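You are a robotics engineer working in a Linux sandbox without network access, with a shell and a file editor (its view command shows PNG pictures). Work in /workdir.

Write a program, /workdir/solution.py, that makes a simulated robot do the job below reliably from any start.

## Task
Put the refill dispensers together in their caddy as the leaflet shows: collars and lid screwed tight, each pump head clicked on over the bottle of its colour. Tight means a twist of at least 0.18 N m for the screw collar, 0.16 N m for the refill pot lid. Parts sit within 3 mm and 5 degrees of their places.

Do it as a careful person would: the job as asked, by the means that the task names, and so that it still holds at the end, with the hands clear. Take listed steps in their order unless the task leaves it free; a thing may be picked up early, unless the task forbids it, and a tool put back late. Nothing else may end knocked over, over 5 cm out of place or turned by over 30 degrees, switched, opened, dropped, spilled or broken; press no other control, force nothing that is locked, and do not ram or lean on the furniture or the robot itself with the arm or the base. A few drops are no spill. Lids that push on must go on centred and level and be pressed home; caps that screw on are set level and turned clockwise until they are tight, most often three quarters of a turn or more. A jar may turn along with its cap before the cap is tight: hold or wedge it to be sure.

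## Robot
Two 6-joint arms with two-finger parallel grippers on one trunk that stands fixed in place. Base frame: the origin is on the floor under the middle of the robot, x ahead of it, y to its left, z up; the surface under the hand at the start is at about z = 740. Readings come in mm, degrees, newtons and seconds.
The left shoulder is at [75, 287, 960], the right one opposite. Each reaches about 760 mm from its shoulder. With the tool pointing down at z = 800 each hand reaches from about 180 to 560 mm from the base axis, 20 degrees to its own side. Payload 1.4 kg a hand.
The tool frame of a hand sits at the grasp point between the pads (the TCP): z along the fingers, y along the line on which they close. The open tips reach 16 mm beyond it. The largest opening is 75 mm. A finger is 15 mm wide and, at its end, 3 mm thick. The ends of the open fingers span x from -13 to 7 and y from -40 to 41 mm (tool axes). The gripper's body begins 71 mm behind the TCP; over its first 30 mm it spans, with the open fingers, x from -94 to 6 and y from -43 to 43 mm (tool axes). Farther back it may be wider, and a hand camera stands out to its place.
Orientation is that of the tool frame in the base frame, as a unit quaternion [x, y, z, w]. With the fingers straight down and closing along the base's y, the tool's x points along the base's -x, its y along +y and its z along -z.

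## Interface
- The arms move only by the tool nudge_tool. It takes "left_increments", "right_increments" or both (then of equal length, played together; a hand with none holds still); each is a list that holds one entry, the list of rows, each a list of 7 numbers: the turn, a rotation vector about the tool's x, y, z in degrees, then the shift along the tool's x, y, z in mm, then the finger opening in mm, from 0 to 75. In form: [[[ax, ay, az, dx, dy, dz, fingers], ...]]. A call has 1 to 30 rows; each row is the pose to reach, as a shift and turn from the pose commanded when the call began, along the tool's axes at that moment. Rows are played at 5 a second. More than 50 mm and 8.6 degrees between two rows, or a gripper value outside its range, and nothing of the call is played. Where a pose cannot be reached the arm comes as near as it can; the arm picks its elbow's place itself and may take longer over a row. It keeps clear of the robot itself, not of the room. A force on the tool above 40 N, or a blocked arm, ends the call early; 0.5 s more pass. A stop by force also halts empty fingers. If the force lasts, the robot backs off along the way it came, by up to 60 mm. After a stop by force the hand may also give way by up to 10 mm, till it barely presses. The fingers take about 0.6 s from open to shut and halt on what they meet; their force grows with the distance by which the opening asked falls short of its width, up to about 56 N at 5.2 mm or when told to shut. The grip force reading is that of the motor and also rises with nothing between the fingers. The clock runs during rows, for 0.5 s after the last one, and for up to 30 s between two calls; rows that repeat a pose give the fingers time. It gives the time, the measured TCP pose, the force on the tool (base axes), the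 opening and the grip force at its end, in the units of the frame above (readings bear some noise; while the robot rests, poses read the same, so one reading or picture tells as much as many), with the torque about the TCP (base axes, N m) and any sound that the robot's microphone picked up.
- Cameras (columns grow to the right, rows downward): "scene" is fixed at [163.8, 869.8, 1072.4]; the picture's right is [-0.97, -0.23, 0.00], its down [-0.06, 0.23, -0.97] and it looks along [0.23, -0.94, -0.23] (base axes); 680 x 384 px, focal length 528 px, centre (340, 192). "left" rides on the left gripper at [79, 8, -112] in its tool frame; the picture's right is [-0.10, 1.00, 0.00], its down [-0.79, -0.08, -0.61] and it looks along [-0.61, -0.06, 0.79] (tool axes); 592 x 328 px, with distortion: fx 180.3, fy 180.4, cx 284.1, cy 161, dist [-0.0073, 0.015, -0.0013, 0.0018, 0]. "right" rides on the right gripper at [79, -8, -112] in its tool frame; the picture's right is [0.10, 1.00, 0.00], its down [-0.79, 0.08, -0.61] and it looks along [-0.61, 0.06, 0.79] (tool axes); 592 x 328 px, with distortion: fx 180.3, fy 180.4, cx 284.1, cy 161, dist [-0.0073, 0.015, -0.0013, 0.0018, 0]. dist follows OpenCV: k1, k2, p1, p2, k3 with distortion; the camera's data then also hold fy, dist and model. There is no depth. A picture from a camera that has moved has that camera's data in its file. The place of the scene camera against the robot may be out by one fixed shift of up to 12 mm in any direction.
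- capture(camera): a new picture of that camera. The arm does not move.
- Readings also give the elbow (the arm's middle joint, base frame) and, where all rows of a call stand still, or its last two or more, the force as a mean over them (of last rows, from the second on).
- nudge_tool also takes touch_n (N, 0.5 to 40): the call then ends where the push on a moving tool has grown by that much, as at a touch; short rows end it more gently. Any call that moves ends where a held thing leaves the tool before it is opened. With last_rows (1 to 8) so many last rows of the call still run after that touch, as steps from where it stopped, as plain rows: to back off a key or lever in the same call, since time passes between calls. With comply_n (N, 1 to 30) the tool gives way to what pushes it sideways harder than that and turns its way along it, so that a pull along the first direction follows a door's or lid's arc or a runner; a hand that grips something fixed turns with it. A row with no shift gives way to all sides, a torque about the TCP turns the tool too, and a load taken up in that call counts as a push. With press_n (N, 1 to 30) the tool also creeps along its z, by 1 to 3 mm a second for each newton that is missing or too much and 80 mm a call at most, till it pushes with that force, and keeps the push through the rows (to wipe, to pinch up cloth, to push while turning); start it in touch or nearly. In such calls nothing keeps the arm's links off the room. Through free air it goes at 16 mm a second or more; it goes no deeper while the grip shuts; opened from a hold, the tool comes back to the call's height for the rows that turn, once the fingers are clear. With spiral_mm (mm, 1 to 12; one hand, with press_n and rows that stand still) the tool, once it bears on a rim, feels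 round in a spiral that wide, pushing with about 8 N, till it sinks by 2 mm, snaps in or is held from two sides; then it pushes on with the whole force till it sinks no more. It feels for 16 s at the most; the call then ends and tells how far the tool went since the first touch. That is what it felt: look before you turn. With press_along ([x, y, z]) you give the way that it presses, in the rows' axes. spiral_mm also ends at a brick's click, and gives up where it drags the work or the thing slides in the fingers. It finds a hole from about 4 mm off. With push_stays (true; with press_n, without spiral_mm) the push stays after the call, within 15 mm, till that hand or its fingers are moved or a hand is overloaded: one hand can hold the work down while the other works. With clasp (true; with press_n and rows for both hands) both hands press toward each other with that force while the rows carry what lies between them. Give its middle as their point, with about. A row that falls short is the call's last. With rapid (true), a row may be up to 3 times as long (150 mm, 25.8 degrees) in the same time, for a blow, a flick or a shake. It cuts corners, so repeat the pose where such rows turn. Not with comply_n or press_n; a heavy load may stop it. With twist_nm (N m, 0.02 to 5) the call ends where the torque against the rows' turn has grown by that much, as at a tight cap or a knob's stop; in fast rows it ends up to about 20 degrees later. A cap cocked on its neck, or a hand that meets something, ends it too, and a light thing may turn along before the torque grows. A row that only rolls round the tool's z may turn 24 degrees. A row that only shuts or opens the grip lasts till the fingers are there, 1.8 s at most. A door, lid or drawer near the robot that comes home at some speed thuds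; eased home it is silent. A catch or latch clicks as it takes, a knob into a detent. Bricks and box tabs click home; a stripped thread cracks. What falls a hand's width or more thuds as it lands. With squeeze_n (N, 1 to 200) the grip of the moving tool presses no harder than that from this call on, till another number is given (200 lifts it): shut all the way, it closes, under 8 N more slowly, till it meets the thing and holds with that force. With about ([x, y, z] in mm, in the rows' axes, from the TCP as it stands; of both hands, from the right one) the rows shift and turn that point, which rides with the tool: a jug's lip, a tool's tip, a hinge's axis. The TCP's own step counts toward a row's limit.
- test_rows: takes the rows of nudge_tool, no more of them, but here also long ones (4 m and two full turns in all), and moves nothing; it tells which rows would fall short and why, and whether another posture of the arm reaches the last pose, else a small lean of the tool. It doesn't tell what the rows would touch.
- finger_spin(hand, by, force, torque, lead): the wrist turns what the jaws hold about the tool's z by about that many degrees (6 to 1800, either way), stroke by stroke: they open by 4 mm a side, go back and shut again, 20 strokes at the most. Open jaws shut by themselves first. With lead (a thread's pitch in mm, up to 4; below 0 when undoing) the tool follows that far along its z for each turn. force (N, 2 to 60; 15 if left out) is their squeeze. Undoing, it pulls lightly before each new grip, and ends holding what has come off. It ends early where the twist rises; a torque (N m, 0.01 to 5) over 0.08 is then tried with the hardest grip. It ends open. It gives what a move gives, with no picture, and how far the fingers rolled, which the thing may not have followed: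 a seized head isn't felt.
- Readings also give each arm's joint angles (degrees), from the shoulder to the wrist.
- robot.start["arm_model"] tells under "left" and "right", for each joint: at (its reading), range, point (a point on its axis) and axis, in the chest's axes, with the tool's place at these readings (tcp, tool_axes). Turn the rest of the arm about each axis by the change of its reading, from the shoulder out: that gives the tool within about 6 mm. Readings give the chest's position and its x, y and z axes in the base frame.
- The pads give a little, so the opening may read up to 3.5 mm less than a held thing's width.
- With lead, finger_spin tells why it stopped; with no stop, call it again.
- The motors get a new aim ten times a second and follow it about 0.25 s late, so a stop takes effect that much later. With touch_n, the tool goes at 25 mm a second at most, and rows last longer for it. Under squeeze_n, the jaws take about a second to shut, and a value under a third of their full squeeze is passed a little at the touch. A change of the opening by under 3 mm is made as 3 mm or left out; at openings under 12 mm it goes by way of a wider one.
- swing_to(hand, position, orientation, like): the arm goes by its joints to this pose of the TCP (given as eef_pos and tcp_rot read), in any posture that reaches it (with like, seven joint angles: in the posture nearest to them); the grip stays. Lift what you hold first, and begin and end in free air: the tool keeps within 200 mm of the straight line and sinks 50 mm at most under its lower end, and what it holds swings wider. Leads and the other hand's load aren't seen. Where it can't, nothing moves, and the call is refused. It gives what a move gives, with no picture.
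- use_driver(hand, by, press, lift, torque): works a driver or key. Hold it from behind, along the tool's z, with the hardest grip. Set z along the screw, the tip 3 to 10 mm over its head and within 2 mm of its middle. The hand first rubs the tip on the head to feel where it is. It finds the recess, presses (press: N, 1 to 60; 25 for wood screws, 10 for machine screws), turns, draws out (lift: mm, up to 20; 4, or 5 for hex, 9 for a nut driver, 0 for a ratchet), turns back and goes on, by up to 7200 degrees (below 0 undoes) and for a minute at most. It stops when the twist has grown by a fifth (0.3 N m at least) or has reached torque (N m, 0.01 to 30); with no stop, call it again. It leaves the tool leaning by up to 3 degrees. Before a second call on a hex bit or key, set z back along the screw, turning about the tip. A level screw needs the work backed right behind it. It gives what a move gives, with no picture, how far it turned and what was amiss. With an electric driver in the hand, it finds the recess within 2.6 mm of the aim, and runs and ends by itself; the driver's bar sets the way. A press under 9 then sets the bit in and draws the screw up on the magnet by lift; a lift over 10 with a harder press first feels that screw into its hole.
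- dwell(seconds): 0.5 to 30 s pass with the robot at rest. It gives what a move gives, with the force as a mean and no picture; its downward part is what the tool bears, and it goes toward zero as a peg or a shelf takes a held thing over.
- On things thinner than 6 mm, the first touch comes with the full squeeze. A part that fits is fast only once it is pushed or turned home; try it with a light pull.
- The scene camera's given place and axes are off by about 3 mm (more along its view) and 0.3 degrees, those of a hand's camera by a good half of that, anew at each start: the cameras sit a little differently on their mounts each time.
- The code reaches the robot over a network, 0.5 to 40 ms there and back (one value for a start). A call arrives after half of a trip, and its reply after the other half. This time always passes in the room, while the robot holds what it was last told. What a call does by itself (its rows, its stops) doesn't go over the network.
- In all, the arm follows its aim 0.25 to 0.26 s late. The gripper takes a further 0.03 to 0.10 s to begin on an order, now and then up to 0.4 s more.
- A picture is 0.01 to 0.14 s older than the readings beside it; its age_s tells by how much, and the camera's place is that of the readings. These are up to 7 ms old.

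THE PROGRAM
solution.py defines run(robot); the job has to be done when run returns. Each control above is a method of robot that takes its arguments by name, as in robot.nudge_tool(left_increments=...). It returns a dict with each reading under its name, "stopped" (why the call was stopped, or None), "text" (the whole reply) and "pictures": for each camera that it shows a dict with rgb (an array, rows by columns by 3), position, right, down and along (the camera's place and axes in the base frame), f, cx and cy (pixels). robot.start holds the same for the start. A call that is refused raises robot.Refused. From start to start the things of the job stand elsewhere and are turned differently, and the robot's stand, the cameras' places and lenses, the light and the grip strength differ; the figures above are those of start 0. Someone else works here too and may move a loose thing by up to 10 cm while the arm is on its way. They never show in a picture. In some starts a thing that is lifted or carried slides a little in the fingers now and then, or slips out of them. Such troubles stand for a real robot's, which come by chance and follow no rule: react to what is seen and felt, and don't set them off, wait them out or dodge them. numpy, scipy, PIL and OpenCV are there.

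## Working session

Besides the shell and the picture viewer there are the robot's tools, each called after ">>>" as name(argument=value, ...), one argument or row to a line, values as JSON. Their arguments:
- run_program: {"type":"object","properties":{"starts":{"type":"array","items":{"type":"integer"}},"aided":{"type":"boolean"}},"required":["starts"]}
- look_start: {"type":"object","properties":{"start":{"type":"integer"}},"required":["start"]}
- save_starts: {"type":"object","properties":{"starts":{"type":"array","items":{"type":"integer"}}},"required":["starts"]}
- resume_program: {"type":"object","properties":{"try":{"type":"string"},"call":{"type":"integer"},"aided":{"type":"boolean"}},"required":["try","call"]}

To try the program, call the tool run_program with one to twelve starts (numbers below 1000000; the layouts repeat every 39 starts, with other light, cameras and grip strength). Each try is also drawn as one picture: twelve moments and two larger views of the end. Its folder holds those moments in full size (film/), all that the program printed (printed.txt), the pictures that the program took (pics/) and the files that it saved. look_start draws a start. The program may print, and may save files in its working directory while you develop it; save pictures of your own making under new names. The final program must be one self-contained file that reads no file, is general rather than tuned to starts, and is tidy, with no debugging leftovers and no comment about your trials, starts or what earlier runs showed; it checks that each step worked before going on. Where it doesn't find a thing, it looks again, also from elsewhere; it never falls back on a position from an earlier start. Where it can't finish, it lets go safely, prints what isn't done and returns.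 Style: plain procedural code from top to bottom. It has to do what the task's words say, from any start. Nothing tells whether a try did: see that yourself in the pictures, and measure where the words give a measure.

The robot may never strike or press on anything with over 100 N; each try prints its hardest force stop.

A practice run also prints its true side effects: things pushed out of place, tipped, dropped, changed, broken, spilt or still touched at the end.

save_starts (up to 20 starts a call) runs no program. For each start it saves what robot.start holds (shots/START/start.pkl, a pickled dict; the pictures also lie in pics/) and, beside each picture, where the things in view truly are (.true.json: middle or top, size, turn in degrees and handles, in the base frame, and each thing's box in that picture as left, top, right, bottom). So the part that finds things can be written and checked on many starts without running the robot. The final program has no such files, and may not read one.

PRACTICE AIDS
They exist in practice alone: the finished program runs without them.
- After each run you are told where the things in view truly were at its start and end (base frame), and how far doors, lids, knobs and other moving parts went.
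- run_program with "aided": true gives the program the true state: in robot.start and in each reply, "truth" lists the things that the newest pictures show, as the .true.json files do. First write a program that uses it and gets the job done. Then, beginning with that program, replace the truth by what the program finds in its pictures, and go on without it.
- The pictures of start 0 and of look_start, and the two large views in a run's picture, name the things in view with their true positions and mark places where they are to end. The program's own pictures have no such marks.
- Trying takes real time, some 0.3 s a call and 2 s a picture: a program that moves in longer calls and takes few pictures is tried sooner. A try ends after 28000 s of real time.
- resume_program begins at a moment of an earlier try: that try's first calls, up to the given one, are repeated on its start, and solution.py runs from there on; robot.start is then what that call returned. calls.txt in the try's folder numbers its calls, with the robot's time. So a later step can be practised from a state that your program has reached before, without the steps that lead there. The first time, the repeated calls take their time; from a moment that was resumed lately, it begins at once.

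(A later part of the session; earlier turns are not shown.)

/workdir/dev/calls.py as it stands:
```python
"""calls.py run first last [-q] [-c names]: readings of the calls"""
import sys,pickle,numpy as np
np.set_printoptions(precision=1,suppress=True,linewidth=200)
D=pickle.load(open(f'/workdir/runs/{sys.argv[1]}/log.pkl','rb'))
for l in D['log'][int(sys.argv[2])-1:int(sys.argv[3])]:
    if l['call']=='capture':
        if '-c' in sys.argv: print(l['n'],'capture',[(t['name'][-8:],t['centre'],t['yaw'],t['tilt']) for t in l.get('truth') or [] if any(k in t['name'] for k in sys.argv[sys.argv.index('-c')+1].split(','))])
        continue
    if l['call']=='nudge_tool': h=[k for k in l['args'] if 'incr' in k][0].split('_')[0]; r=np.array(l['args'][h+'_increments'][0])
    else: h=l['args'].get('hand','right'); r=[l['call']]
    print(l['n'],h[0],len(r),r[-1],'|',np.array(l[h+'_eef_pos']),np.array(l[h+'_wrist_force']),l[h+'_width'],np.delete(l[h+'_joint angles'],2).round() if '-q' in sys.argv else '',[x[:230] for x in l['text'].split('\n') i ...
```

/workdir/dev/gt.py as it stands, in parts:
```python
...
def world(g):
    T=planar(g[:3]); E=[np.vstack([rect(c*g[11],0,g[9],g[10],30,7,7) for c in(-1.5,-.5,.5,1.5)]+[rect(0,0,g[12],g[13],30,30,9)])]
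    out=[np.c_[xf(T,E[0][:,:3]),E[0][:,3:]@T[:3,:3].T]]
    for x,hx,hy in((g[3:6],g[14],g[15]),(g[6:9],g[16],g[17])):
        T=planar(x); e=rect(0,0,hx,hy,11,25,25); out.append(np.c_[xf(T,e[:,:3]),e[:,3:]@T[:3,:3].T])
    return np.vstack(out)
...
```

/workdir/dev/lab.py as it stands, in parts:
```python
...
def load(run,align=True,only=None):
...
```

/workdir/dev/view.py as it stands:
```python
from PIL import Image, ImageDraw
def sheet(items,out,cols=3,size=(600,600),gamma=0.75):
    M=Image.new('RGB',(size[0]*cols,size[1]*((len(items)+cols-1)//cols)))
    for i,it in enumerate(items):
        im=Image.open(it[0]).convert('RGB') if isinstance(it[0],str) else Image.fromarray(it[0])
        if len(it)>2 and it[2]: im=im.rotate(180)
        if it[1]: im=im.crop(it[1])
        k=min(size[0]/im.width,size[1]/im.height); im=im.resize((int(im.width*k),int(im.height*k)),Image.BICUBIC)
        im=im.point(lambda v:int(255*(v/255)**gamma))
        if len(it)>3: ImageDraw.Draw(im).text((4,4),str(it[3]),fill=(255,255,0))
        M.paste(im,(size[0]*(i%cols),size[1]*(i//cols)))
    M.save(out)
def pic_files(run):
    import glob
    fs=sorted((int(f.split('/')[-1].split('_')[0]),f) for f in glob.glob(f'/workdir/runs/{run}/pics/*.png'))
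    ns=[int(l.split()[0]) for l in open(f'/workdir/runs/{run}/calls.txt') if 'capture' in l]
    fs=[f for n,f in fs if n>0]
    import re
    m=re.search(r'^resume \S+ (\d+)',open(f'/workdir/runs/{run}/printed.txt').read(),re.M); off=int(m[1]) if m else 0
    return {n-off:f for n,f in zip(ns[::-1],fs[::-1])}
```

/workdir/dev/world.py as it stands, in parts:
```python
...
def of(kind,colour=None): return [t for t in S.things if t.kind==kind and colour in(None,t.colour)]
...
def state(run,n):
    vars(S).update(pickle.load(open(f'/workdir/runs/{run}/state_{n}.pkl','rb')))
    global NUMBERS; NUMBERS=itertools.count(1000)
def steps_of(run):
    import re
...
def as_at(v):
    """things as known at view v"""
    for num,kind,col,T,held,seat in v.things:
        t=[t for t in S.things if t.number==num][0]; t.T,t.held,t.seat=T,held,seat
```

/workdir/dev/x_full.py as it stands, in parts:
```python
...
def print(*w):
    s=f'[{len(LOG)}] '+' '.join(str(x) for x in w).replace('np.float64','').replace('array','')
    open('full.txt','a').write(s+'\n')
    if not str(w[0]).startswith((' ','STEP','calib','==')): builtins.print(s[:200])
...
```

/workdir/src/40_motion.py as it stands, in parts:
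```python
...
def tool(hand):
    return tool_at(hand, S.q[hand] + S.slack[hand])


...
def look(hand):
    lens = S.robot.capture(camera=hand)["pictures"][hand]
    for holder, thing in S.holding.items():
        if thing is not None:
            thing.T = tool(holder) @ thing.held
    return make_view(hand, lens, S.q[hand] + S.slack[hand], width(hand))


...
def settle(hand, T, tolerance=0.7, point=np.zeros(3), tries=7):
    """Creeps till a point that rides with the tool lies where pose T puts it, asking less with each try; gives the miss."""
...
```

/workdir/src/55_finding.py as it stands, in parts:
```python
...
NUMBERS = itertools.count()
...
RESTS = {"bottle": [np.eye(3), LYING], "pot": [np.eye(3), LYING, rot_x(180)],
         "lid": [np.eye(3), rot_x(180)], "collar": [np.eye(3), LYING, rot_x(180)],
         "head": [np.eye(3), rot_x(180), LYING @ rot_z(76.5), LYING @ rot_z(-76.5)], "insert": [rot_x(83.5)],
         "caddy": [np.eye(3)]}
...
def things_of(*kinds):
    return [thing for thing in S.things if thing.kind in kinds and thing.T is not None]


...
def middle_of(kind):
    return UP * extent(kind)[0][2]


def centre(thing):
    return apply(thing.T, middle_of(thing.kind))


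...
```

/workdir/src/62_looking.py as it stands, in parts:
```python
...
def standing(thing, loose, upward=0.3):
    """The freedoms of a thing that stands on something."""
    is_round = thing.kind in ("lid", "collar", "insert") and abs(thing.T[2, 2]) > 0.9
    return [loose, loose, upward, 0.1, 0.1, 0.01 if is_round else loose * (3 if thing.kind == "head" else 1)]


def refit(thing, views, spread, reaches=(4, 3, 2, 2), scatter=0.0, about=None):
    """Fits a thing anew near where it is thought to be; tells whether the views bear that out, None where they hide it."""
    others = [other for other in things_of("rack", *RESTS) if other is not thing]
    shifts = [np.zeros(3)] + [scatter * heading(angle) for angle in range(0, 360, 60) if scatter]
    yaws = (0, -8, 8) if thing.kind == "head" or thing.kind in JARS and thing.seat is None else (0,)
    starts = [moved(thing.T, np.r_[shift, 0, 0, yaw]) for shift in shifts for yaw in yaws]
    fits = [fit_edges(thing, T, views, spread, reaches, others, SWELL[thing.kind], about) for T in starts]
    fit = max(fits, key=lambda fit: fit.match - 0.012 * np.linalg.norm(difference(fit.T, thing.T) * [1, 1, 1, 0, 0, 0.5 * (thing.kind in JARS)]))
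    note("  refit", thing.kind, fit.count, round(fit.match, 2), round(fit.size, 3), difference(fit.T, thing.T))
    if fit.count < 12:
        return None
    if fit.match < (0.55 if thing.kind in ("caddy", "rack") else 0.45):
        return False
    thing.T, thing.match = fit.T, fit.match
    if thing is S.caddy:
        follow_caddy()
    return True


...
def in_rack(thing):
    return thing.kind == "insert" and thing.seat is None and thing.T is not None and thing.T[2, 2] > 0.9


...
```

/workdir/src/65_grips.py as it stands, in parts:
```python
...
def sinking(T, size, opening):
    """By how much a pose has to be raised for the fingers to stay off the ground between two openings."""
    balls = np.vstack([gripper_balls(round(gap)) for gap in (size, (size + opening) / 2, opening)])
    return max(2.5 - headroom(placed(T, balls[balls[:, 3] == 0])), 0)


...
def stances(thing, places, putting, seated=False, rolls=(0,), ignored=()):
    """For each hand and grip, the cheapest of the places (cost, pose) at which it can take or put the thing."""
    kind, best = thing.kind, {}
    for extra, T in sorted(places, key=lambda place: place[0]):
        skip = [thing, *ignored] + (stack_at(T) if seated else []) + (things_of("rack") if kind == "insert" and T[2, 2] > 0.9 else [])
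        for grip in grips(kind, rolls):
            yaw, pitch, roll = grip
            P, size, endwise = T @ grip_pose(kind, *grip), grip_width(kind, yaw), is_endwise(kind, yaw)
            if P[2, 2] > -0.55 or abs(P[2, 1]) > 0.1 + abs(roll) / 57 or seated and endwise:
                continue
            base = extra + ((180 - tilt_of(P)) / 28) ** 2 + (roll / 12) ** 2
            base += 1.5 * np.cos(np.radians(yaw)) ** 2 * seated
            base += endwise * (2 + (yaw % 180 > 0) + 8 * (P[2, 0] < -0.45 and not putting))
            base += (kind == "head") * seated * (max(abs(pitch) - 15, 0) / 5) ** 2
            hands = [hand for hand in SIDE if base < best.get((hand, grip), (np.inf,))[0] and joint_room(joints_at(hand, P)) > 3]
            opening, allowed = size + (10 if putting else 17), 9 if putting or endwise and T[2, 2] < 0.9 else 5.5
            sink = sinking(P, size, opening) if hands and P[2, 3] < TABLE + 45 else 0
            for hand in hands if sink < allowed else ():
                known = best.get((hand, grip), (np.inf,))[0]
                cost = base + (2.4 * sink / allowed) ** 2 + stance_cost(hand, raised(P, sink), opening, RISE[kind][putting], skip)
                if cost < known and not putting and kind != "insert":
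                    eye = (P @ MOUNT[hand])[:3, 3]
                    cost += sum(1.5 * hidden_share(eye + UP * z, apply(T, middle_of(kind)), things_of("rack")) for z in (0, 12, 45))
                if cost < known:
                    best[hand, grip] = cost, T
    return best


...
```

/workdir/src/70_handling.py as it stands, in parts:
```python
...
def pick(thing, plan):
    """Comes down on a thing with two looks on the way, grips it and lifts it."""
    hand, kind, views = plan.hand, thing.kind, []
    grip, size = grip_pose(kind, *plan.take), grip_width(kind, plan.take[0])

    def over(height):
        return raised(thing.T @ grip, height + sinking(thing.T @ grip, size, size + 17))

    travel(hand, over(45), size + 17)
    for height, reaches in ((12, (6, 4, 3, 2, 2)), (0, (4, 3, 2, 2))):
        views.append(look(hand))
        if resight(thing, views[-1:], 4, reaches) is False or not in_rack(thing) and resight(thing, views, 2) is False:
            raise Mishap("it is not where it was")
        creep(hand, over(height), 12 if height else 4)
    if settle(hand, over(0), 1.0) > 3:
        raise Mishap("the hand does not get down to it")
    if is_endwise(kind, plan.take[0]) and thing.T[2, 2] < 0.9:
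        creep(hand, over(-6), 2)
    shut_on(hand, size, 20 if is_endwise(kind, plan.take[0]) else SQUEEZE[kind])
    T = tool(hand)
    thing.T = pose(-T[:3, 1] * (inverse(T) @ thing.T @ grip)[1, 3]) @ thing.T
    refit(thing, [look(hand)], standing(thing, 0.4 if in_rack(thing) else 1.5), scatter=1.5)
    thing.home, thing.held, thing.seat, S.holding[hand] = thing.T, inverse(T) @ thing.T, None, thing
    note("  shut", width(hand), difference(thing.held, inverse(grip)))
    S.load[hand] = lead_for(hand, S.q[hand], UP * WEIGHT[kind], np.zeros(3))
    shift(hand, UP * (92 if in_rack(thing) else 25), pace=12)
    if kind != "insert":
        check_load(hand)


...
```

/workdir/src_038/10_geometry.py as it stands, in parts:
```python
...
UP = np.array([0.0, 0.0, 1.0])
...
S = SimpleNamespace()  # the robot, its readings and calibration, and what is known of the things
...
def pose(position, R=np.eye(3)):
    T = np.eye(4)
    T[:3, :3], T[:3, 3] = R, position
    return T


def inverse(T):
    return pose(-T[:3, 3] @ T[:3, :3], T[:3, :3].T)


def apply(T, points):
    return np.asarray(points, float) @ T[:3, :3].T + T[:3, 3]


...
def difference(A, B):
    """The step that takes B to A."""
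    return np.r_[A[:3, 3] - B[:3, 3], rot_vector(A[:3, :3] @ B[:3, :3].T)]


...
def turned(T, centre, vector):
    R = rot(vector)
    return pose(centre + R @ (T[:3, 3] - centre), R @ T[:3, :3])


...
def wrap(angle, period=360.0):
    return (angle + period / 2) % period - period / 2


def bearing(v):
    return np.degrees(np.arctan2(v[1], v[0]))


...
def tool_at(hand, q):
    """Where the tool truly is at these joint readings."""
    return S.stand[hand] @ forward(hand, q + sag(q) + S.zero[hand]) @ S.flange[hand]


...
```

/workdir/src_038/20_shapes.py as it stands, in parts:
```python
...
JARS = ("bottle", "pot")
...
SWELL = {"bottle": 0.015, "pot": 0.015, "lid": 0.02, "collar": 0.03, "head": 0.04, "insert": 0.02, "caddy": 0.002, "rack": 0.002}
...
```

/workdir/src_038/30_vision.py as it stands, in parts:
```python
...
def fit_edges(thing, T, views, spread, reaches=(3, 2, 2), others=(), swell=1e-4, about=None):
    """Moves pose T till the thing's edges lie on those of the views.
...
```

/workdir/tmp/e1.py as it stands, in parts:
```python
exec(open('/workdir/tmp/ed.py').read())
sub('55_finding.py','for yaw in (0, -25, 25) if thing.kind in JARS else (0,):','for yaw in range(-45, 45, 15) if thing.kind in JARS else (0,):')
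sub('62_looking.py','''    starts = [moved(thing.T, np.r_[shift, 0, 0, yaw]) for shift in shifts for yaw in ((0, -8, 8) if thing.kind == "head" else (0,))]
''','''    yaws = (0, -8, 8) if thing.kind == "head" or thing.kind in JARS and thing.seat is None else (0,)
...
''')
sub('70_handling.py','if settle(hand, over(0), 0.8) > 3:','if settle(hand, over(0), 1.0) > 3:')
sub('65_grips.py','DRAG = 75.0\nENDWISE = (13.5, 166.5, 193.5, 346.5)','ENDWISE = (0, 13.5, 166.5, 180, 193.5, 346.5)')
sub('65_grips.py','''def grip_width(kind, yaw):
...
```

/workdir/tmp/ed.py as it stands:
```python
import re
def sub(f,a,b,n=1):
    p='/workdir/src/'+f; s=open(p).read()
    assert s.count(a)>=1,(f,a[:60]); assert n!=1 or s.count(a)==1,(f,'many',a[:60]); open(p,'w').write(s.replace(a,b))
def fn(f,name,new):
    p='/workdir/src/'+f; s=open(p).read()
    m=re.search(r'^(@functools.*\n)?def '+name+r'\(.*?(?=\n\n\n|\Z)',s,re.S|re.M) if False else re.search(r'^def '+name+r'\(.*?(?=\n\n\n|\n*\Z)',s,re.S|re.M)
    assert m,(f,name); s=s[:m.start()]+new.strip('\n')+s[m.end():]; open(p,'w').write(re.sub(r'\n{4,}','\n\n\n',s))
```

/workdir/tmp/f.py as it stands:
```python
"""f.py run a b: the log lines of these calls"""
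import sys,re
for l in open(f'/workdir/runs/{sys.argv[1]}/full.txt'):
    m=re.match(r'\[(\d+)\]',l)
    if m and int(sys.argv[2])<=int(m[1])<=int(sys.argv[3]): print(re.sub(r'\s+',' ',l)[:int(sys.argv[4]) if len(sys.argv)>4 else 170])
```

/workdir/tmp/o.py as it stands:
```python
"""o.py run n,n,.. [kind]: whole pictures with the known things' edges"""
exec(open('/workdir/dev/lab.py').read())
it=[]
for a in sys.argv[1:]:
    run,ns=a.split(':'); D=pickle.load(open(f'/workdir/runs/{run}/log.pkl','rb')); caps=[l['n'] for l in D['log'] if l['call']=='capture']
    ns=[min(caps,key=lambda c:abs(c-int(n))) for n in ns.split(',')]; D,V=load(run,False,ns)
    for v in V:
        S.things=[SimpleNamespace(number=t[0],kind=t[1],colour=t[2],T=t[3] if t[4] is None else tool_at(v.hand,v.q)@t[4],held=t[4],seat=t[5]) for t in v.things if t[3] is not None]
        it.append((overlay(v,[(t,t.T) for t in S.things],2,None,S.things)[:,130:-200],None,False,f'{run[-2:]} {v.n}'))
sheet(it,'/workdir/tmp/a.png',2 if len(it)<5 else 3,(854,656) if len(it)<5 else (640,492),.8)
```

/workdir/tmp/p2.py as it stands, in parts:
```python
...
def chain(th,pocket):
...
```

```bash
cd /workdir; export OMP_NUM_THREADS=1 OPENBLAS_NUM_THREADS=1; python3 - <<'E'
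exec(open('/workdir/tmp/ed.py').read())
sub('65_grips.py','''            for hand in hands if sink < allowed else ():''','''            for hand in hands if sink < (allowed if putting or abs(T[2, 2]) < 0.9 else 10.5) else ():''')
sub('65_grips.py','return max(2.5 - headroom','return max(2.2 - headroom')
sub('../dev/world.py','''    global NUMBERS; NUMBERS=itertools.count(1000)
def steps_of''','''    global NUMBERS; NUMBERS=itertools.count(1000); S.failed=[]; S.visited=[]
def steps_of''')
E
cat tmp/p2.py; for r in 147 50; do grep -n -A22 "STEP the pink head" runs/038_start$r/full.txt | grep -v "refit\|load" | cut -c1-230; done
```

```text
exec(open('/workdir/dev/lab.py').read()); exec(open('/workdir/dev/world.py').read())
def note(*w): pass
def show(p): return f'{p.cost:.1f} {p.hand[0]} take {p.take} put {p.put} {p.goal[:2,3].round()} t{tilt_of(p.goal):.0f} y{bearing(p.goal[:,0]):.0f}' if hasattr(p,'hand') else '-'
def chain(th,pocket):
    for i in range(4):
        t0=time.time(); takes,ends=stances(th,[(0,th.T)],False),endings(th.kind,stances(th,[(0,seat_at(pocket,REST[th.kind]))],True,True))
        p=link(th.kind,takes,ends); r=plan_relay(th,takes,ends) if p.cost>14 else SimpleNamespace(cost=np.inf)
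        print('  ',centre(th).round(),round(tilt_of(th.T)),len(takes),show(p),'|',show(r),f'{time.time()-t0:.1f}s')
        if p.cost<r.cost+6: return
        if r.cost==np.inf:
            c,h,T,pull=plan_drag(th); print('   drag',c,h,pull,None if T is None else (tilt_of(T),joints_at(h,T)))
            if T is None: return
            th.T=pose(pull)@th.T
        else: th.T=r.goal
if __name__=='__main__' and len(sys.argv)==1:
  for run,n,cap,kind,col,pocket in (('029_start54',600,606,'head','blue',1),('029_start55',807,814,'head','pink',2),('029_start42',None,None,'collar',None,0)):
    D=pickle.load(open(f'/workdir/runs/{run}/log.pkl','rb')); st=steps_of(run)
    if n is None: state(run,st[-1][0]); th=min(of(kind),key=lambda t:np.linalg.norm(apply(inverse(of('rack')[0].T),t.T[:3,3])[1])); print(st[-2:],apply(inverse(of('rack')[0].T),th.T[:3,3]))
    else:
        state(run,n); c=[l for l in D['log'] if l['call']=='capture' and l['n']>cap][0]; as_at(SimpleNamespace(things=c['things'])); th=of(kind,col)[0]
    th.failed=[]; print(run); chain(th,pocket)
441:[662] STEP the pink head on its bottle
442-[664]   find head pink [(0.68, 0.87, [336.0, -302.0], 0), (0.55, 0.81, [328.0, -301.0], 90), (0.46, 0.76, [345.0, -306.0], 90)]
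443-[664]  plan head pink [ 336.5  -302.25  749.  ] 0 168 0 66 []
444-[664]  drag 3.2449277332022715 right [[  -0.49    0.62    0.62  347.88]
445- [   0.87    0.35    0.35 -295.8 ]
446- [  -0.      0.71   -0.71  772.31]
447- [   0.      0.      0.      1.  ]] [-21.75 -12.32  -0.  ]
448-[673]   find head pink [(0.77, 0.82, [323.0, -309.0], 0), (0.6, 0.78, [315.0, -310.0], 90), (0.47, 0.73, [330.0, -313.0], 90)]
449-[673]  plan head pink [ 323.18 -309.27  749.  ] 0 174 18 66 [((7.1), 'right', (180, (0.0), 0), (180, (0.0), 0), ([ 360., -480.,  740.]), 0)]
455-[680]   shut 34.2 [-1.58 -0.14 -0.92 -0.03 -0.22 -0.9 ]
458-[690]   find head pink [(0.81, 0.68, [359.0, -479.0], 0), (0.47, 0.69, [359.0, -489.0], 90), (0.5, 0.66, [361.0, -470.0], 90)]
459-[690]  plan head pink [ 358.67 -479.04  749.  ] 0 88 85 66 [((0.3), 'right', (270, (0.0), 0), (270, (0.0), 0), ([314.96,  -2.39, 866.8 ]), 0)]
414:[597] STEP the pink head on its bottle
415-[600]   find head pink [(0.83, 0.88, [290.0, -217.0], 0), (0.57, 0.79, [282.0, -219.0], 90), (0.57, 0.79, [300.0, -220.0], 90)]
416-[600]  plan head pink [ 289.6 -217.   749. ] 0 -175 2 63 [((11.9), 'right', (180, (-7.5), 0), (180, (-7.5), 0), ([ 390., -375.,  740.]), 0)]
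421-[611] the pink head on its bottle: the hand does not get down to it
423-[617]   find head pink [(0.73, 0.88, [290.0, -218.0], 0), (0.5, 0.82, [281.0, -220.0], 90), (0.49, 0.83, [298.0, -218.0], 90)]
424-[617]  plan head pink [ 289.8  -217.51  749.  ] 0 -174 1 63 [((16.9), 'right', (180, (-7.5), 0), (180, (-7.5), 0), ([ 390., -375.,  740.]), 0)]
430-[630]   shut 34.2 [-3.48  1.69  6.17 -0.06 -0.66 -0.78]
433-[640]   find head pink [(0.87, 0.81, [390.0, -375.0], 0), (0.57, 0.75, [387.0, -383.0], 90), (0.56, 0.74, [390.0, -365.0], 90)]
434-[640]  plan head pink [ 389.67 -374.57  749.  ] 0 91 73 63 [((0.9), 'right', (278, (15.0), 0), (278, (15.0), 0), ([314.62,  86.29, 868.18]), 1)]
```

```bash
cd /workdir; export OMP_NUM_THREADS=1 OPENBLAS_NUM_THREADS=1; python3 tmp/f.py 038_start50 600 632 150 | grep -v find; python3 dev/calls.py 038_start50 603 611 -q | cut -c1-200;  python3 dev/calls.py 038_start50 621 631 -q | cut -c1-200; rm -f tmp/a.png; python3 tmp/o.py 038_start50:605,630 038_start147:664,680
```

```text
[600] plan head pink [ 289.6 -217. 749. ] 0 -175 2 63 [((11.9), 'right', (180, (-7.5), 0), (180, (-7.5), 0), ([ 390., -375., 740.]), 0)] 
[602] refit head 72 0.79 0.01 [-1.08 -0.95 0. -0. -0. 1.22] 
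[602] refit head 72 0.8 0.011 [-0.05 0. 0. -0. -0. -0.34] 
[604] refit head 73 0.9 -0.004 [-0.26 0.09 -0. 0. 0.01 1.57] 
[604] refit head 145 0.82 0.006 [ 0.19 0.03 -0.12 -0. 0. -0.26] 
[611] the pink head on its bottle: the hand does not get down to it 
[615] refit caddy 211 0.81 -0.0 [ 0.19 -0.52 -0.02 0.02 -0.02 -0.08] 
[617] plan head pink [ 289.8 -217.51 749. ] 0 -174 1 63 [((16.9), 'right', (180, (-7.5), 0), (180, (-7.5), 0), ([ 390., -375., 740.]), 0)] 
[619] refit head 72 0.81 0.022 [-1.99 -0.47 0. -0. -0. -0.52] 
[619] refit head 72 0.82 0.022 [ 0.02 -0. 0.01 -0. -0. 0.12] 
[621] refit head 73 0.89 -0.002 [ 0.25 -0.24 -0. 0. 0. 1.91] 
[621] refit head 145 0.84 0.009 [-0.1 0.09 -0.07 -0. 0. -0.76] 
[630] refit head 64 0.79 -0.007 [-0.11 1.63 0.02 -0. -0. 0.81] 
[630] shut 34.2 [-3.48 1.69 6.17 -0.06 -0.66 -0.78] 
[632] load head 63 0.71 0.001 [ 0.02 -0.18 -0.01 -0.02 -0.02 0.11] 34.2 
603 r 6 [-0.1  0.3 -0.8 -1.2 -1.6 34.8 52. ] | [ 293.9 -207.9  772.4] [-0.1  0.4  0.6] 52.1 [ 18.  29. 122.  35.  88.  14.] 
605 r 6 [ 0.7 -0.1 -1.8 -0.7  0.9 12.  52. ] | [ 293.2 -207.2  764.1] [-1.3 -1.   5.4] 52.1 [ 19.  30. 122.  34.  89.  13.] 
606 r 3 [-0.6  0.1  0.5 -0.4 -0.5 -0.2 52. ] | [ 293.3 -208.3  763.8] [-0.6 -0.5  3.3] 52.1 [ 18.  30. 122.  34.  89.  13.] 
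607 r 3 [-0.2 -0.2 -0.  -0.8  0.1  1.5 52. ] | [ 293.5 -208.2  763.5] [-2.5 -0.4  4.7] 52.1 [ 18.  30. 122.  34.  89.  13.] 
608 r 3 [-0.1  0.3 -0.   1.1 -0.4  1.1 52. ] | [ 293.7 -208.3  763.4] [-0.3  0.4  5.6] 52.1 [ 18.  30. 122.  34.  89.  13.] 
609 r 3 [-0.1  0.2  0.   0.7  0.2  0.4 52. ] | [ 293.3 -208.5  763. ] [-0.4  0.4  6.7] 52.1 [ 18.  31. 122.  34.  88.  13.] 
610 r 3 [ 0.6 -0.  -0.2  1.3  0.3  0.1 52. ] | [ 290.4 -208.4  761.5] [-1.5 -0.2  5. ] 52.1 [ 18.  31. 123.  34.  88.  13.] 
611 r 3 [-0.  -0.6 -0.1 -3.6  1.  -1.9 52. ] | [ 290.9 -208.1  761.5] [ 1.  -0.6  3. ] 52.1 [ 18.  31. 122.  34.  88.  13.] 
622 r 7 [ 0.5 -0.1 -2.  -0.8  0.6 12.  52. ] | [ 293.9 -207.8  763.4] [-1.   0.5  7.2] 52.1 [ 18.  30. 122.  34.  88.  14.] 
623 r 3 [-0. -0.  0. -0.  0. -0. 52.] | [ 293.2 -207.2  763.9] [ 0.  -1.   3.8] 52.1 [ 18.  30. 122.  34.  88.  14.] 
624 r 3 [-0.  -0.1 -0.  -0.6 -0.8  1.6 52. ] | [ 293.6 -207.1  763.6] [-0.8  0.2  4.7] 52.1 [ 18.  30. 122.  34.  88.  14.] 
625 r 3 [ 0.1  0.3 -0.2  1.6 -0.6  1.2 52. ] | [ 292.2 -207.9  762.5] [1.  0.7 4.4] 52.1 [ 18.  30. 123.  33.  88.  14.] 
626 r 2 [-0.  -0.2 -0.  -2.   0.4 -0.3 52. ] | [ 292.3 -208.4  762.5] [-2.2  0.4  4.9] 52.1 [ 18.  31. 122.  33.  88.  14.] 
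627 r 2 [ 0.   0.2  0.   1.4 -0.3  0.3 52. ] | [ 292.1 -208.1  762.5] [0.4 0.2 4.4] 51.8 [ 18.  30. 122.  33.  88.  14.] 
628 r 3 [ 0.  -0.   0.1 -0.2  0.1  0.1 52. ] | [ 292.2 -208.1  762.5] [-0.1 -0.3  5.3] 52.1 [ 18.  30. 122.  33.  88.  14.] 
629 r 2 [-0.1  0.1  0.4  0.4  0.9 -6.2  0. ] | [ 291.7 -208.7  762.9] [-5.2 -1.6  1.6] 34.2 [ 18.  31. 122.  34.  89.  14.] 
631 r 5 [ -0.   -0.   -0.    2.9  -0.1 -24.6   0. ] | [ 291.4 -208.5  784.4] [-0.1  0.5 -1. ] 34.2 [ 18.  27. 121.  38.  88.  14.] 
```

View /workdir/tmp/a.png

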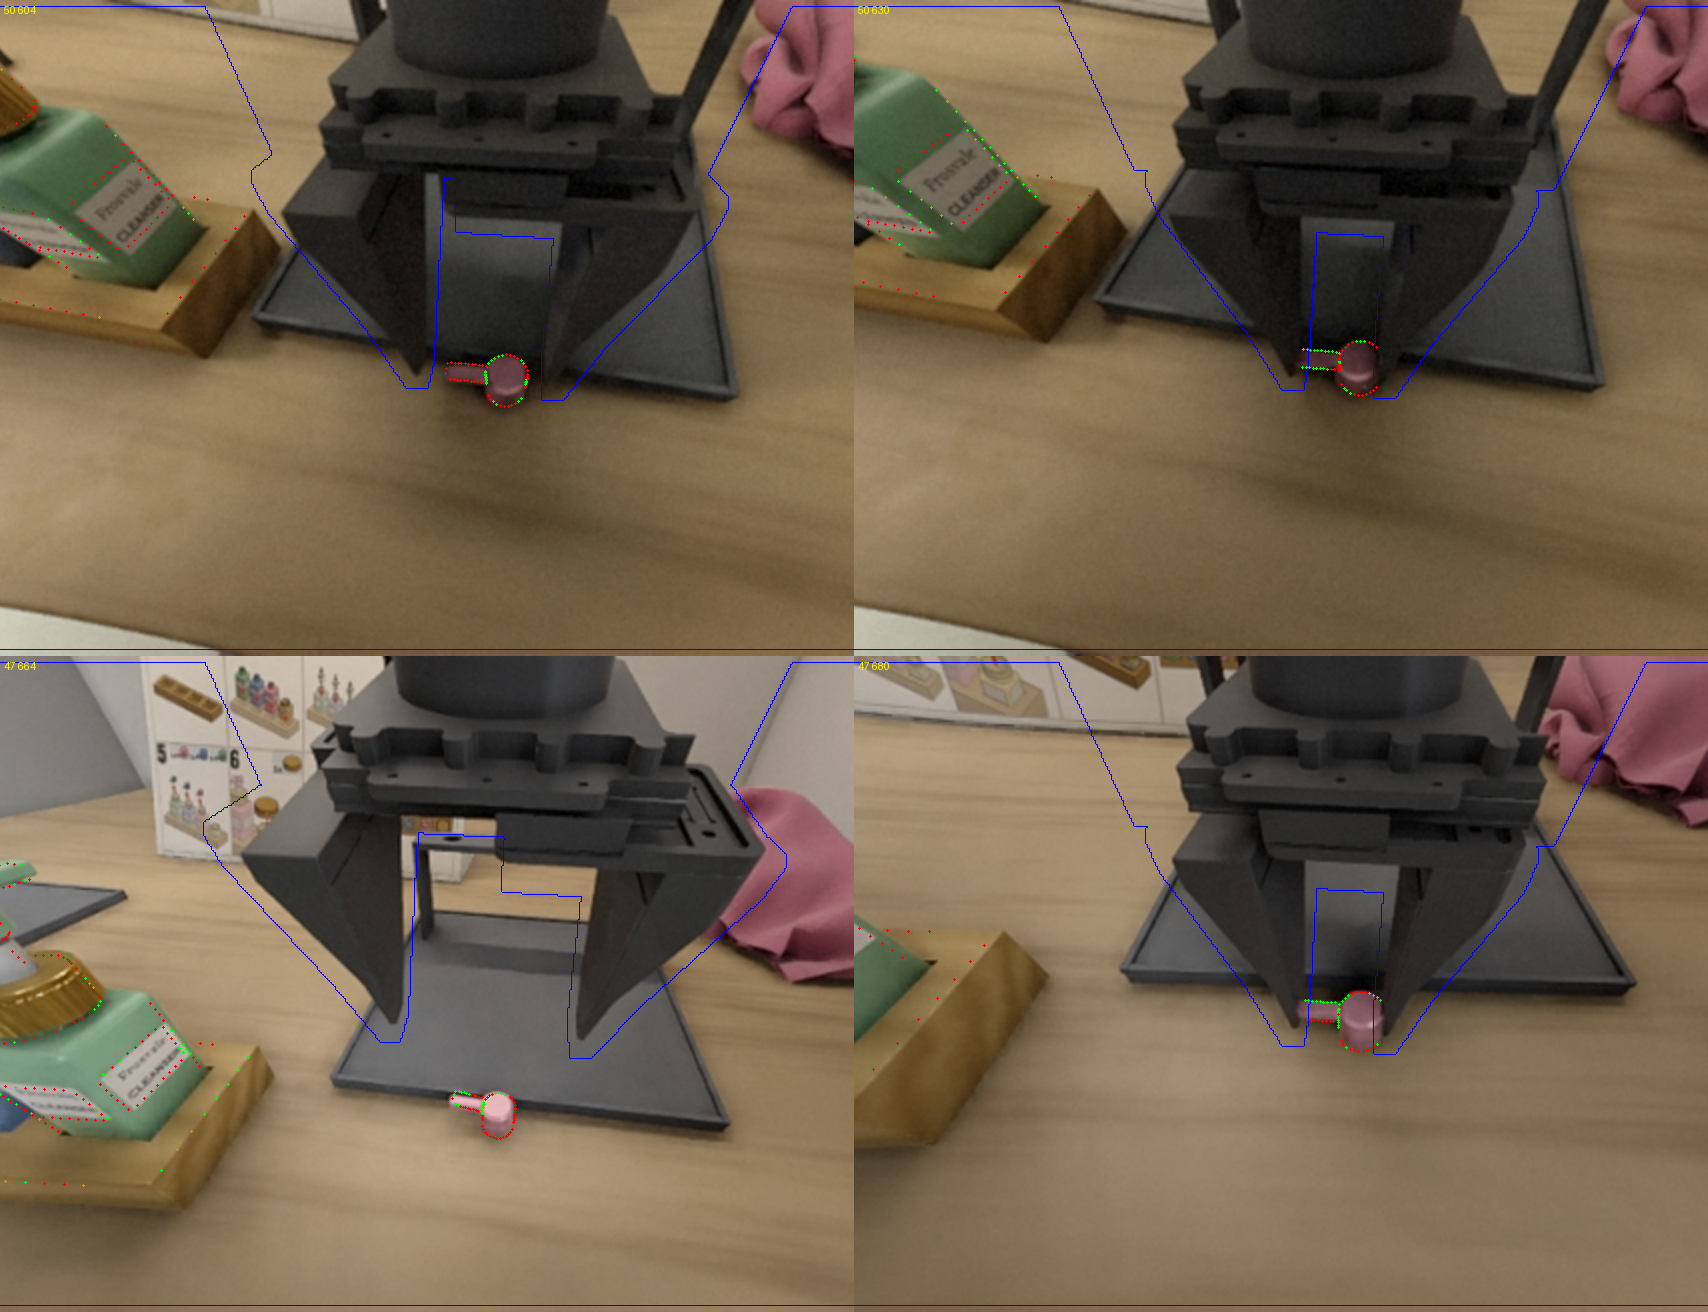

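```bash
cd /workdir; export OMP_NUM_THREADS=1 OPENBLAS_NUM_THREADS=1; python3 - <<'E'
exec(open('/workdir/tmp/ed.py').read())
sub('70_handling.py','''    if settle(hand, over(0), 1.0) > 3:
        raise''','''    settle(hand, over(0), 1.0)
    miss = difference(tool(hand), thing.T @ grip)
    if np.linalg.norm(miss[:2]) > 3.5 or miss[2] > 12:
        raise''')
E
cat > tmp/a.py <<'E'
import sys; sys.argv=['a','b']
exec(open('/workdir/tmp/p2.py').read())
for r in ('038_start29','038_start147','038_start50','038_start25'):
    n=[s for s in steps_of(r) if 'pink head' in s[1]][0][0]; state(r,n); print(r,n); chain(of('head','pink')[0],2)
E
python3 tmp/a.py; grep -n -B1 -A75 "STEP the blue bottle" runs/038_start19/full.txt | grep -v "refit" | cut -c1-150 | head -70
```

```text
038_start29 660
   [ 265. -355.  749.] 0 37 10.3 r take (65, np.float64(-15.0), 0) put (65, np.float64(-15.0), 0) [311.  13.] t0 y90 | - 0.3s
038_start147 662
   [ 336. -303.  749.] 0 31 18.6 r take (262, np.float64(0.0), 0) put (262, np.float64(0.0), 0) [315.  -2.] t0 y90 | 13.6 r take (180, np.float64(7.5), 8) put (180, np.float64(7.5), 8) [ 405. -300.] t0 y150 28.7s
038_start50 597
   [ 290. -217.  749.] 0 22 - | 11.4 r take (180, np.float64(-7.5), 0) put (180, np.float64(-7.5), 0) [ 390. -375.] t0 y90 11.4s
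   [ 390. -375.  749.] 0 73 0.9 r take (278, np.float64(15.0), 0) put (278, np.float64(15.0), 0) [314.  87.] t1 y90 | - 0.4s
038_start25 697
   [426. -70. 749.] 0 27 18.9 r take (262, np.float64(0.0), 0) put (262, np.float64(0.0), 0) [319.  19.] t0 y79 | 11.8 l take (115, np.float64(37.5), 0) put (115, np.float64(37.5), 0) [390. 165.] t0 y150 13.4s
   [390. 165. 749.] 0 61 0.8 l take (262, np.float64(7.5), 0) put (262, np.float64(7.5), 0) [319.  19.] t0 y79 | - 0.5s
95-[160] == checkpoint 160 the blue bottle into its pocket 46
96:[160] STEP the blue bottle into its pocket
97-[162]   find bottle blue [(0.8, 0.9, [512.0, 414.0], 0), (0.8, 0.9, [512.0, 414.0], 0), (0.8, 0.9, [512.0, 414.0], 0), (0.79, 0.9, [512.0, 414.0], 
98-[162]  plan bottle blue [511.65 413.67 795.  ] 0 89 25 19 [((2.8), 'left', (0, (15.0), 0), (180, (15.0), 0), ([327.77,  14.52, 747.89]), 0)]
104-[170]   shut 39.2 [-0.36 -0.58 -1.18  1.86  0.    6.92]
105-[172]   load bottle 73 0.47 0.018 [ 0.79  0.09  0.1   0.02 -0.26  0.23] 39.2
107-[177]   load bottle 92 0.66 0.008 [-0.71 -0.18  0.11 -0.02  0.19  0.34] 39.2
109-[179]   load bottle 90 0.68 0.01 [ 0.01 -0.12  0.12 -0.04  0.27  0.34] 39.2
111-[182]   hover [-0.17 -0.8  25.38 -0.02  0.01 -0.04]
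112-[183]   touch [-1.82  0.99 20.66  0.15  0.19  0.03]
113-[184]   wiggle [-1.79  1.21 20.49  0.26  0.23 -0.16]
114-[185]   wiggle [-1.53  1.57 20.52  0.59  0.39 -0.33]
115-[189]   load bottle 92 0.73 0.009 [-0.02 -0.08  0.06 -0.03  0.18  0.35] 39.2
117-[191]   load bottle 92 0.75 0.01 [ 0.02 -0.04  0.04 -0.01  0.04  0.31] 39.2
119-[193]   hover [ 0.2   0.33 25.14  0.2   0.14  0.05]
120-[194]   touch [-0.51  1.31 22.02  0.17  0.07 -0.07]
121-[195]   wiggle [-0.65  1.29 21.92  0.39  0.32  0.04]
122-[196]   wiggle [-0.56  1.06 22.26  0.28  0.24  0.13]
123-[200]   load bottle 92 0.77 0.008 [-0.01 -0.03  0.03 -0.    0.02  0.31] 39.2
125-[203]   load bottle 92 0.78 0.009 [ 0.11 -0.    0.01  0.   -0.03  0.29] 39.2
127-[208]   hover [ 0.54 -0.42 25.79 -0.03 -0.09 -0.09]
128-[209]   touch [-1.01  0.96 21.63  0.25  0.25  0.22]
129-[210]   wiggle [-0.67  1.38 21.35  0.51  0.31  0.25]
130-[211]   wiggle [-0.66  1.49 21.47  0.53  0.3   0.04]
131-[215]   load bottle 91 0.81 0.007 [ 0.03  0.    0.01  0.01 -0.02  0.28] 39.2
133-[219]   load bottle 91 0.78 0.008 [ 0.04  0.03  0.    0.03 -0.02  0.29] 39.2
135-[222]   hover [-0.46  0.74 25.02  0.14  0.12  0.02]
136-[223]   touch [-1.31  1.7  21.68  0.28  0.25  0.02]
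137-[224]   wiggle [-0.72  2.02 21.65  0.56  0.29  0.18]
138-[225]   wiggle [-0.63  1.72 21.66  0.52  0.3  -0.05]
139-[229]   load bottle 91 0.83 0.007 [ 0.05  0.02  0.    0.02 -0.04  0.29] 39.2
141-[232]   load bottle 91 0.81 0.007 [ 0.17  0.02  0.    0.02 -0.09  0.27] 39.2
143-[237]   hover [-0.58 -0.57 24.82 -0.1   0.02  0.19]
144-[238]   touch [-1.23  0.16 21.95  0.07  0.18  0.2 ]
145-[239]   wiggle [-1.33  0.39 21.8   0.35  0.41  0.11]
146-[240]   wiggle [-1.4   0.49 21.74  0.42  0.46  0.04]
147-[244]   load bottle 91 0.82 0.008 [ 0.09  0.03  0.01  0.04 -0.06  0.28] 39.2
149-[247]   load bottle 91 0.82 0.008 [ 0.08  0.04  0.    0.04 -0.04  0.27] 39.2
151-[253]   hover [-0.74  0.57 24.36  0.03  0.07  0.01]
152-[254]   touch [-1.54  1.51 21.88  0.27  0.28  0.02]
153-[255]   wiggle [-1.34  1.6  21.87  0.35  0.28  0.13]
154-[256]   wiggle [-1.59  1.66 21.8   0.65  0.54  0.13]
155-[260]   load bottle 91 0.86 0.007 [ 0.09  0.01  0.01  0.01 -0.05  0.28] 39.2
157-[263]   load bottle 91 0.85 0.008 [ 0.08  0.02  0.    0.02 -0.06  0.25] 39.2
159-[267]   hover [-0.3   0.9  24.32  0.08  0.03  0.04]
160-[268]   touch [-1.17  1.94 21.94  0.19  0.11 -0.03]
161-[269]   wiggle [-1.2   2.28 21.69  0.37  0.22  0.22]
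162-[270]   wiggle [-1.18  2.33 21.58  0.66  0.47  0.35]
163-[272] the blue bottle into its pocket: it does not go in
164-[276]   load bottle 91 0.93 0.005 [-0.08 -0.    0.01  0.03  0.08  0.22] 39.2
166-[284]   find bottle blue [(0.88, 0.79, [435.0, 166.0], 0), (0.76, 0.79, [436.0, 165.0], 0), (0.56, 0.79, [437.0, 165.0], 0), (0.52, 0.79, [437.0, 
167-[284]  plan bottle blue [435.18 165.65 787.  ] 0 85 35 19 [((2.3), 'left', (270, (15.0), 0), (180, (15.0), 0), ([327.58,  14.55, 747.99]), 0)]
```

```bash
cd /workdir; export OMP_NUM_THREADS=1 OPENBLAS_NUM_THREADS=1; python3 - <<'E'
exec(open('/workdir/tmp/ed.py').read())
sub('70_handling.py','''    thing.T = pose(-T[:3, 1] * (inverse(T) @ thing.T @ grip)[1, 3]) @ thing.T
    refit(thing, [look(hand)], standing(thing, 0.4 if in_rack(thing) else 1.5), scatter=1.5)
''','''    thing.T = pose(-T[:3, 1] * (inverse(T) @ thing.T @ grip)[1, 3]) @ thing.T
    spread = standing(thing, 0.4 if in_rack(thing) else 1.5)
    if kind in JARS:  # the pads have turned its flat sides their way
        thing.T, spread[5] = turned(thing.T, centre(thing), UP * difference(T, thing.T @ grip)[5]), 0.2
    refit(thing, [look(hand)], spread, scatter=1.5)
''')
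sub('62_looking.py','''    yaws = (0, -8, 8) if thing.kind == "head" or thing.kind in JARS and thing.seat is None else (0,)''',
'''    yaws = (0, -8, 8) if thing.kind in ("head", *JARS) and spread[5] > 2 else (0,)''')
E
cat tmp/st.py; python3 tmp/st.py 038 | cut -c1-200;  python3 tmp/st.py 037 | cut -c1-200; grep -h -B6 "  shut" runs/03[78]_*/full.txt | grep -A1 "refit \(bottle\|pot\)" | grep shut | awk '{print $NF}' | tr -d ']' | sort -n | tr '\n' ' '
```

```text
"""per step: trials, strokes, final twist"""
import sys,re,glob
for f in sorted(glob.glob(f'/workdir/runs/{sys.argv[1]}_*/full.txt')):
    steps=re.split(r'\[\d+\] STEP ',open(f).read())[1:]; out=[]
    for s in steps[2:-1]:
        name=s.split('\n')[0]; k=[w for w in('bottle into','pot into','insert','collar','head','lid') if w in name][0][0]
        o=f"{k}{s.count(' hover ')}"+'r'*(s.count(' plan ')-1)
        if k in'cl':
            t=re.findall(r'tighten \S+ (\S+)',s); st=re.findall(r' stroke (\d+)',s); o+=f"({st[-1] if st else ''},{t[-1][1:] if t else ''})"
        if k=='h':
            p=re.findall(r'press (\d+).*(True|False)',s); o+=f"({p[-1][0]}{p[-1][1][0]})" if p else ''
        out.append(o)
    print(f.split('/')[-2][9:],*out)
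106 p1 b1 b1 b2r i1 i1 i1 c1r(732,.31) c1(732,.3) c0(,)
147 p1 b1 b1 b2 i1 i1 i1 c1(735,.32) c1(732,.37) c2(731,.32) h1(17T) h1r(17T) h1rr(17T) l1(532,.45)
19 p1r b1 b8r b1 i1 i1 i1 c1(732,.4) c1(734,.31) c1(735,.32) h1(17T) h1(17T) h1r(17T) l2(534,.32)
21 p1 b1 b4 b1 i1 i1 i1 c1(733,.29) c1(729,.3) c1(733,.29) h1(17T) h1r(17T) h1(17T) l1(539,.29)
22 p1 b1 b1 b1 i1 i1 i1 c1(730,.33) c1(730,.35) c2r(731,.32) h1(17T) h1(17T) h1r(17T) l1(531,.33)
24 p1 b1 b1 b1 i1 i1 i1 c1(734,.32) c1(733,.32) c1(732,.3) h1(17T) h1(17T) h1r(17T) l3(530,.31)
25 p1 b1 b1 b2 i1 i1 i1 c1(733,.29) c1(731,.32) c6(734,.3) h1(17T) h1r(17T) h1r(17T) l1(534,.34)
27 p1 b1 b1 b1 i1 i1 i1 c1(731,.33) c1(731,.3) c1(739,.31) h1(17T) h1(17T) h5(17T) l1(536,.29)
29 p1 b1 b1 b1 i1 i1 i1 c1(732,.3) c1(731,.38) c1(731,.32) h3(17T) h1r(17T) h0rrrrrrr
31 p1r b1 b1 b1 i1 i1 i1 c1(733,.32) c1(732,.33) c1(732,.29) h1(17T) h1r(17T) h1r(17T) l1(534,.32)
50 p1 b1 b1 b1 i1 i1 i1 c1(735,.31) c1r(733,.29) c1(731,.3) h1(17T) h1(17T) h1rr(17T) l1(,)
57 p1r b1 b1 b1 i1 i1 i1 c1(735,.33) c1(730,.34) c2r(733,.29) h1(17T) h1(17T) h1(17T) l1(530,.34)
104 p1 b1 b1 b1 i1 i1 i1 c1(732,.29) c1r(732,.31) c1(728,.29) h1(17T) h1(17T) h1rr(13T) l1(531,.29)
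108 p1 b1 b1 b2 i1 i1 i1 c1(730,.35) c1(732,.34) c6(733,.29) h1(21T) h1r(17T) h1rr(17T) l1(531,.46)
11 p1 b1 b1 b1 i1 i1 i1 c1(734,.32) c1(733,.3) c1(733,.29) h1(17T) h1(17T) h1rr(17T) l1(540,.47)
12 p1 b1 b1 b2 i1 i1 i1 c1(733,.3) c1(734,.33) c2(733,.3) h2(17T) h2(17T) h1(17T) l1(529,.29)
13 p1 b1 b1 b1 i1 i1 i1 c1(737,.32) c1(736,.29) c1(733,.33) h1(17T) h1(17T) h1(17T) l1(535,.32)
18 p1rrr b1 b1 b8r i1 i1 i1 c1(731,.31) c1(734,.3) c2(731,.29) h1(17T) h1(17T) h1(17T) l4(534,.29)
45 p3 b1 b1 b1 i1 i1 i1 c1(733,.33) c1(732,.32) c1(733,.34) h1r(17T) h2r(17T) h1(17T) l1r(530,.34)
62 p1 b1 b1 b1 i1 i1 i1 c1(735,.33) c2(732,.36) c1(732,.29) h1(17T) h1rr(17T) h1(17T) l1(531,.38)
67 p3 b1 b1 b2 i1 i1 i1 c1(734,.33) c1(736,.32) c1(735,.29) h1(17T) h1r(17T) h1r(17T) l1(533,.29)
72 p1 b1 b1 b1 i1 i1 i1 c1(740,.29) c1(733,.35) c2(734,.35) h1r(17T) h1(17T) h1(17T) l2(4,.46)
93 p1 b1 b1 b1 i1 i1 i1 c1(728,.29) c1(731,.31) c1(731,.31) h1(17T) h1rrrrr(17T) h1(17T) l1(534,.47)
94 p1 b1 b1 b1 i1 i1 i1 c1(734,.3) c1(734,.34) c2(733,.31) h1(17T) h1(17T) h1rr(17T) l1r(535,.29)
-2.59 -1.83 -1.68 -1.63 -1.61 -1.21 -1.11 -1.03 -0.93 -0.92 -0.91 -0.89 -0.83 -0.79 -0.73 -0.59 -0.56 -0.56 -0.46 -0.45 -0.45 -0.41 -0.36 -0.35 -0.34 -0.34 -0.33 -0.33 -0.31 -0.22 -0.18 -0.17 -0.16 -0.16 -0.12 -0.11 -0.09 -0.09 -0.09 -0.05 -0.04 -0.04 -0.04 -0.03 -0.03 -0.01 -0.01         0.01 0.03 0.05 0.06 0.07 0.07 0.09 0.12 0.12 0.13 0.14 0.17 0.22 0.22 0.22 0.28 0.32 0.41 0.44 0.52 0.55 0.71 0.74 0.74 0.75 0.81 0.84 0.85 0.85 0.86 0.86 0.92 0.92 0.95 0.96 0.96 1.04 1.08 1.09 1.12 1.12 1.19 1.34 1.49 1.82 2.88 6.92 
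```

```bash
cd /workdir; export OMP_NUM_THREADS=1 OPENBLAS_NUM_THREADS=1; cat > tmp/a.py <<'E'
exec(open('/workdir/dev/lab.py').read()); exec(open('/workdir/dev/world.py').read())
def note(*w): pass
for r in sorted(glob.glob('runs/03[78]_*'))[int(sys.argv[1])::2]:
    r=r[5:]; D=pickle.load(open(f'/workdir/runs/{r}/log.pkl','rb'))
    ns=[l['n'] for l in D['log'] if l['call']=='capture' and any(t[1] in JARS and t[4] is not None for t in l['things'])]
    D,V=load(r,False,ns); state(r,steps_of(r)[2][0]); out={}
    for v in V:
        as_at(v); th=[t for t in S.things if t.held is not None and t.kind in JARS][0]
        Tt=tool_at(v.hand,v.q); T=Tt@th.held; d0=wrap(bearing(T[:,1])-bearing(Tt[:,1]),90)
        T0=turned(T,apply(T,middle_of(th.kind)),-d0*UP)
        f=fit_edges(th,T0,[v],[1,1,1,.5,.5,3],(3,2,2),[o for o in things_of('rack',*RESTS) if o is not th],SWELL[th.kind])
        out.setdefault(th.colour,[]).append((d0,wrap(bearing(f.T[:,1])-bearing(Tt[:,1]),90)))
    print(r[9:],'  '.join(f'{c[:2]} used {np.array(o)[min(2,len(o)-1),0]:.1f} free {np.median(np.array(o)[:,1]):.1f}±{np.std(np.array(o)[:,1]):.1f} n{len(o)}' for c,o in out.items()),flush=True)
E
(python3 tmp/a.py 0 > tmp/o0.txt &  python3 tmp/a.py 1 > tmp/o1.txt; wait); cat tmp/o0.txt tmp/o1.txt
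```

```text
104 go used -0.0 free -0.2±0.2 n4  gr used 0.8 free -0.2±0.2 n4  bl used 0.4 free -0.1±0.1 n4  pi used 0.1 free 0.1±0.1 n4
11 go used 0.3 free 0.2±0.1 n4  gr used -0.4 free 0.3±0.3 n4  bl used -0.2 free 0.1±0.2 n4  pi used -0.2 free -0.1±0.2 n4
13 go used -0.5 free -0.2±0.1 n4  gr used 0.4 free 0.0±0.2 n4  bl used -0.9 free -0.3±0.1 n4  pi used -0.9 free -0.2±0.1 n4
45 go used 0.0 free 0.0±0.1 n8  gr used 0.1 free 0.7±0.1 n4  bl used -0.8 free -0.4±0.1 n4  pi used -0.7 free -0.2±0.1 n4
67 go used -0.2 free 0.4±0.1 n8  gr used -0.0 free 0.3±0.3 n4  bl used -0.9 free -0.7±0.1 n4  pi used -0.0 free -0.0±0.3 n6
93 go used 0.6 free 0.1±0.2 n4  gr used 0.3 free 0.2±0.1 n4  bl used 0.6 free 0.3±0.2 n4  pi used 0.0 free -0.2±0.1 n4
106 go used 0.4 free 0.7±0.2 n4  gr used 0.6 free 0.2±0.3 n4  bl used -0.2 free 0.1±0.3 n4  pi used 0.6 free -0.0±0.4 n6
19 go used 1.0 free 0.3±0.4 n6  gr used -0.7 free -0.2±0.1 n4  bl used -6.9 free -0.5±0.3 n21  pi used -0.9 free -0.3±0.3 n4
22 go used 0.4 free 0.3±0.1 n4  gr used 0.5 free 0.2±0.2 n4  bl used -0.2 free 0.0±0.1 n4  pi used -1.0 free -0.3±0.2 n4
25 go used 0.5 free 0.5±0.1 n4  gr used 1.8 free 0.6±0.3 n4  bl used -0.7 free -0.1±0.1 n4  pi used -1.1 free 0.3±0.3 n6
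29 go used 0.1 free 0.1±0.3 n4  gr used -0.5 free 0.2±0.5 n4  bl used -0.1 free -0.0±0.2 n4  pi used -1.2 free -0.1±0.3 n4
50 go used 0.2 free 0.1±0.1 n4  gr used 0.2 free 0.6±0.3 n4  bl used 1.7 free 0.3±0.1 n4  pi used 0.2 free 0.3±0.1 n4
108 go used -0.1 free -0.1±0.0 n4  gr used 1.0 free 0.1±0.0 n4  bl used 0.9 free 1.0±1.2 n4  pi used 1.0 free 0.2±0.2 n6
12 go used 0.8 free 1.0±0.2 n4  gr used 0.0 free 0.5±0.3 n4  bl used -0.1 free -0.2±0.1 n4  pi used -0.1 free 0.1±0.1 n6
18 go used 0.3 free 0.2±1.1 n6  gr used 0.8 free 0.0±0.1 n4  bl used 0.4 free 0.3±0.0 n4  pi used -1.5 free -1.9±0.7 n21
62 go used -0.4 free -0.2±0.1 n4  gr used -0.9 free -0.5±0.1 n4  bl used -1.4 free 0.2±0.2 n4  pi used 0.1 free -0.0±0.1 n4
72 go used 0.0 free 0.1±0.1 n4  gr used -0.0 free 0.4±0.2 n4  bl used 0.1 free 0.3±0.1 n4  pi used 0.6 free 0.5±0.1 n4
94 go used -1.1 free -0.5±0.0 n4  gr used -0.9 free 0.0±0.2 n4  bl used -1.0 free -0.0±0.2 n4  pi used -0.8 free -0.1±0.1 n4
147 go used 0.1 free -0.0±0.1 n4  gr used 0.3 free 0.9±0.1 n4  bl used 2.5 free 0.6±0.3 n4  pi used 0.4 free 0.3±0.4 n6
21 go used -0.6 free -0.2±0.0 n4  gr used -0.1 free -0.5±0.1 n4  bl used 1.6 free 0.3±0.1 n10  pi used -1.2 free 0.0±0.4 n4
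24 go used -0.6 free 0.1±0.1 n4  gr used 0.2 free 1.5±0.1 n4  bl used 0.4 free 0.4±0.1 n4  pi used 0.8 free 0.1±0.1 n4
27 go used 0.0 free 0.5±0.2 n4  gr used -0.2 free 0.1±0.1 n4  bl used -0.2 free -0.7±0.1 n4  pi used -1.7 free -0.5±0.2 n4
31 go used 0.5 free 0.5±0.4 n6  gr used 0.0 free -0.1±0.0 n4  bl used -0.4 free -0.1±0.2 n4  pi used -0.7 free 0.2±0.1 n4
57 go used 1.7 free 0.2±0.9 n6  gr used -0.5 free 0.4±0.1 n4  bl used -1.0 free -0.1±0.1 n4  pi used 1.0 free -0.4±0.1 n4
```

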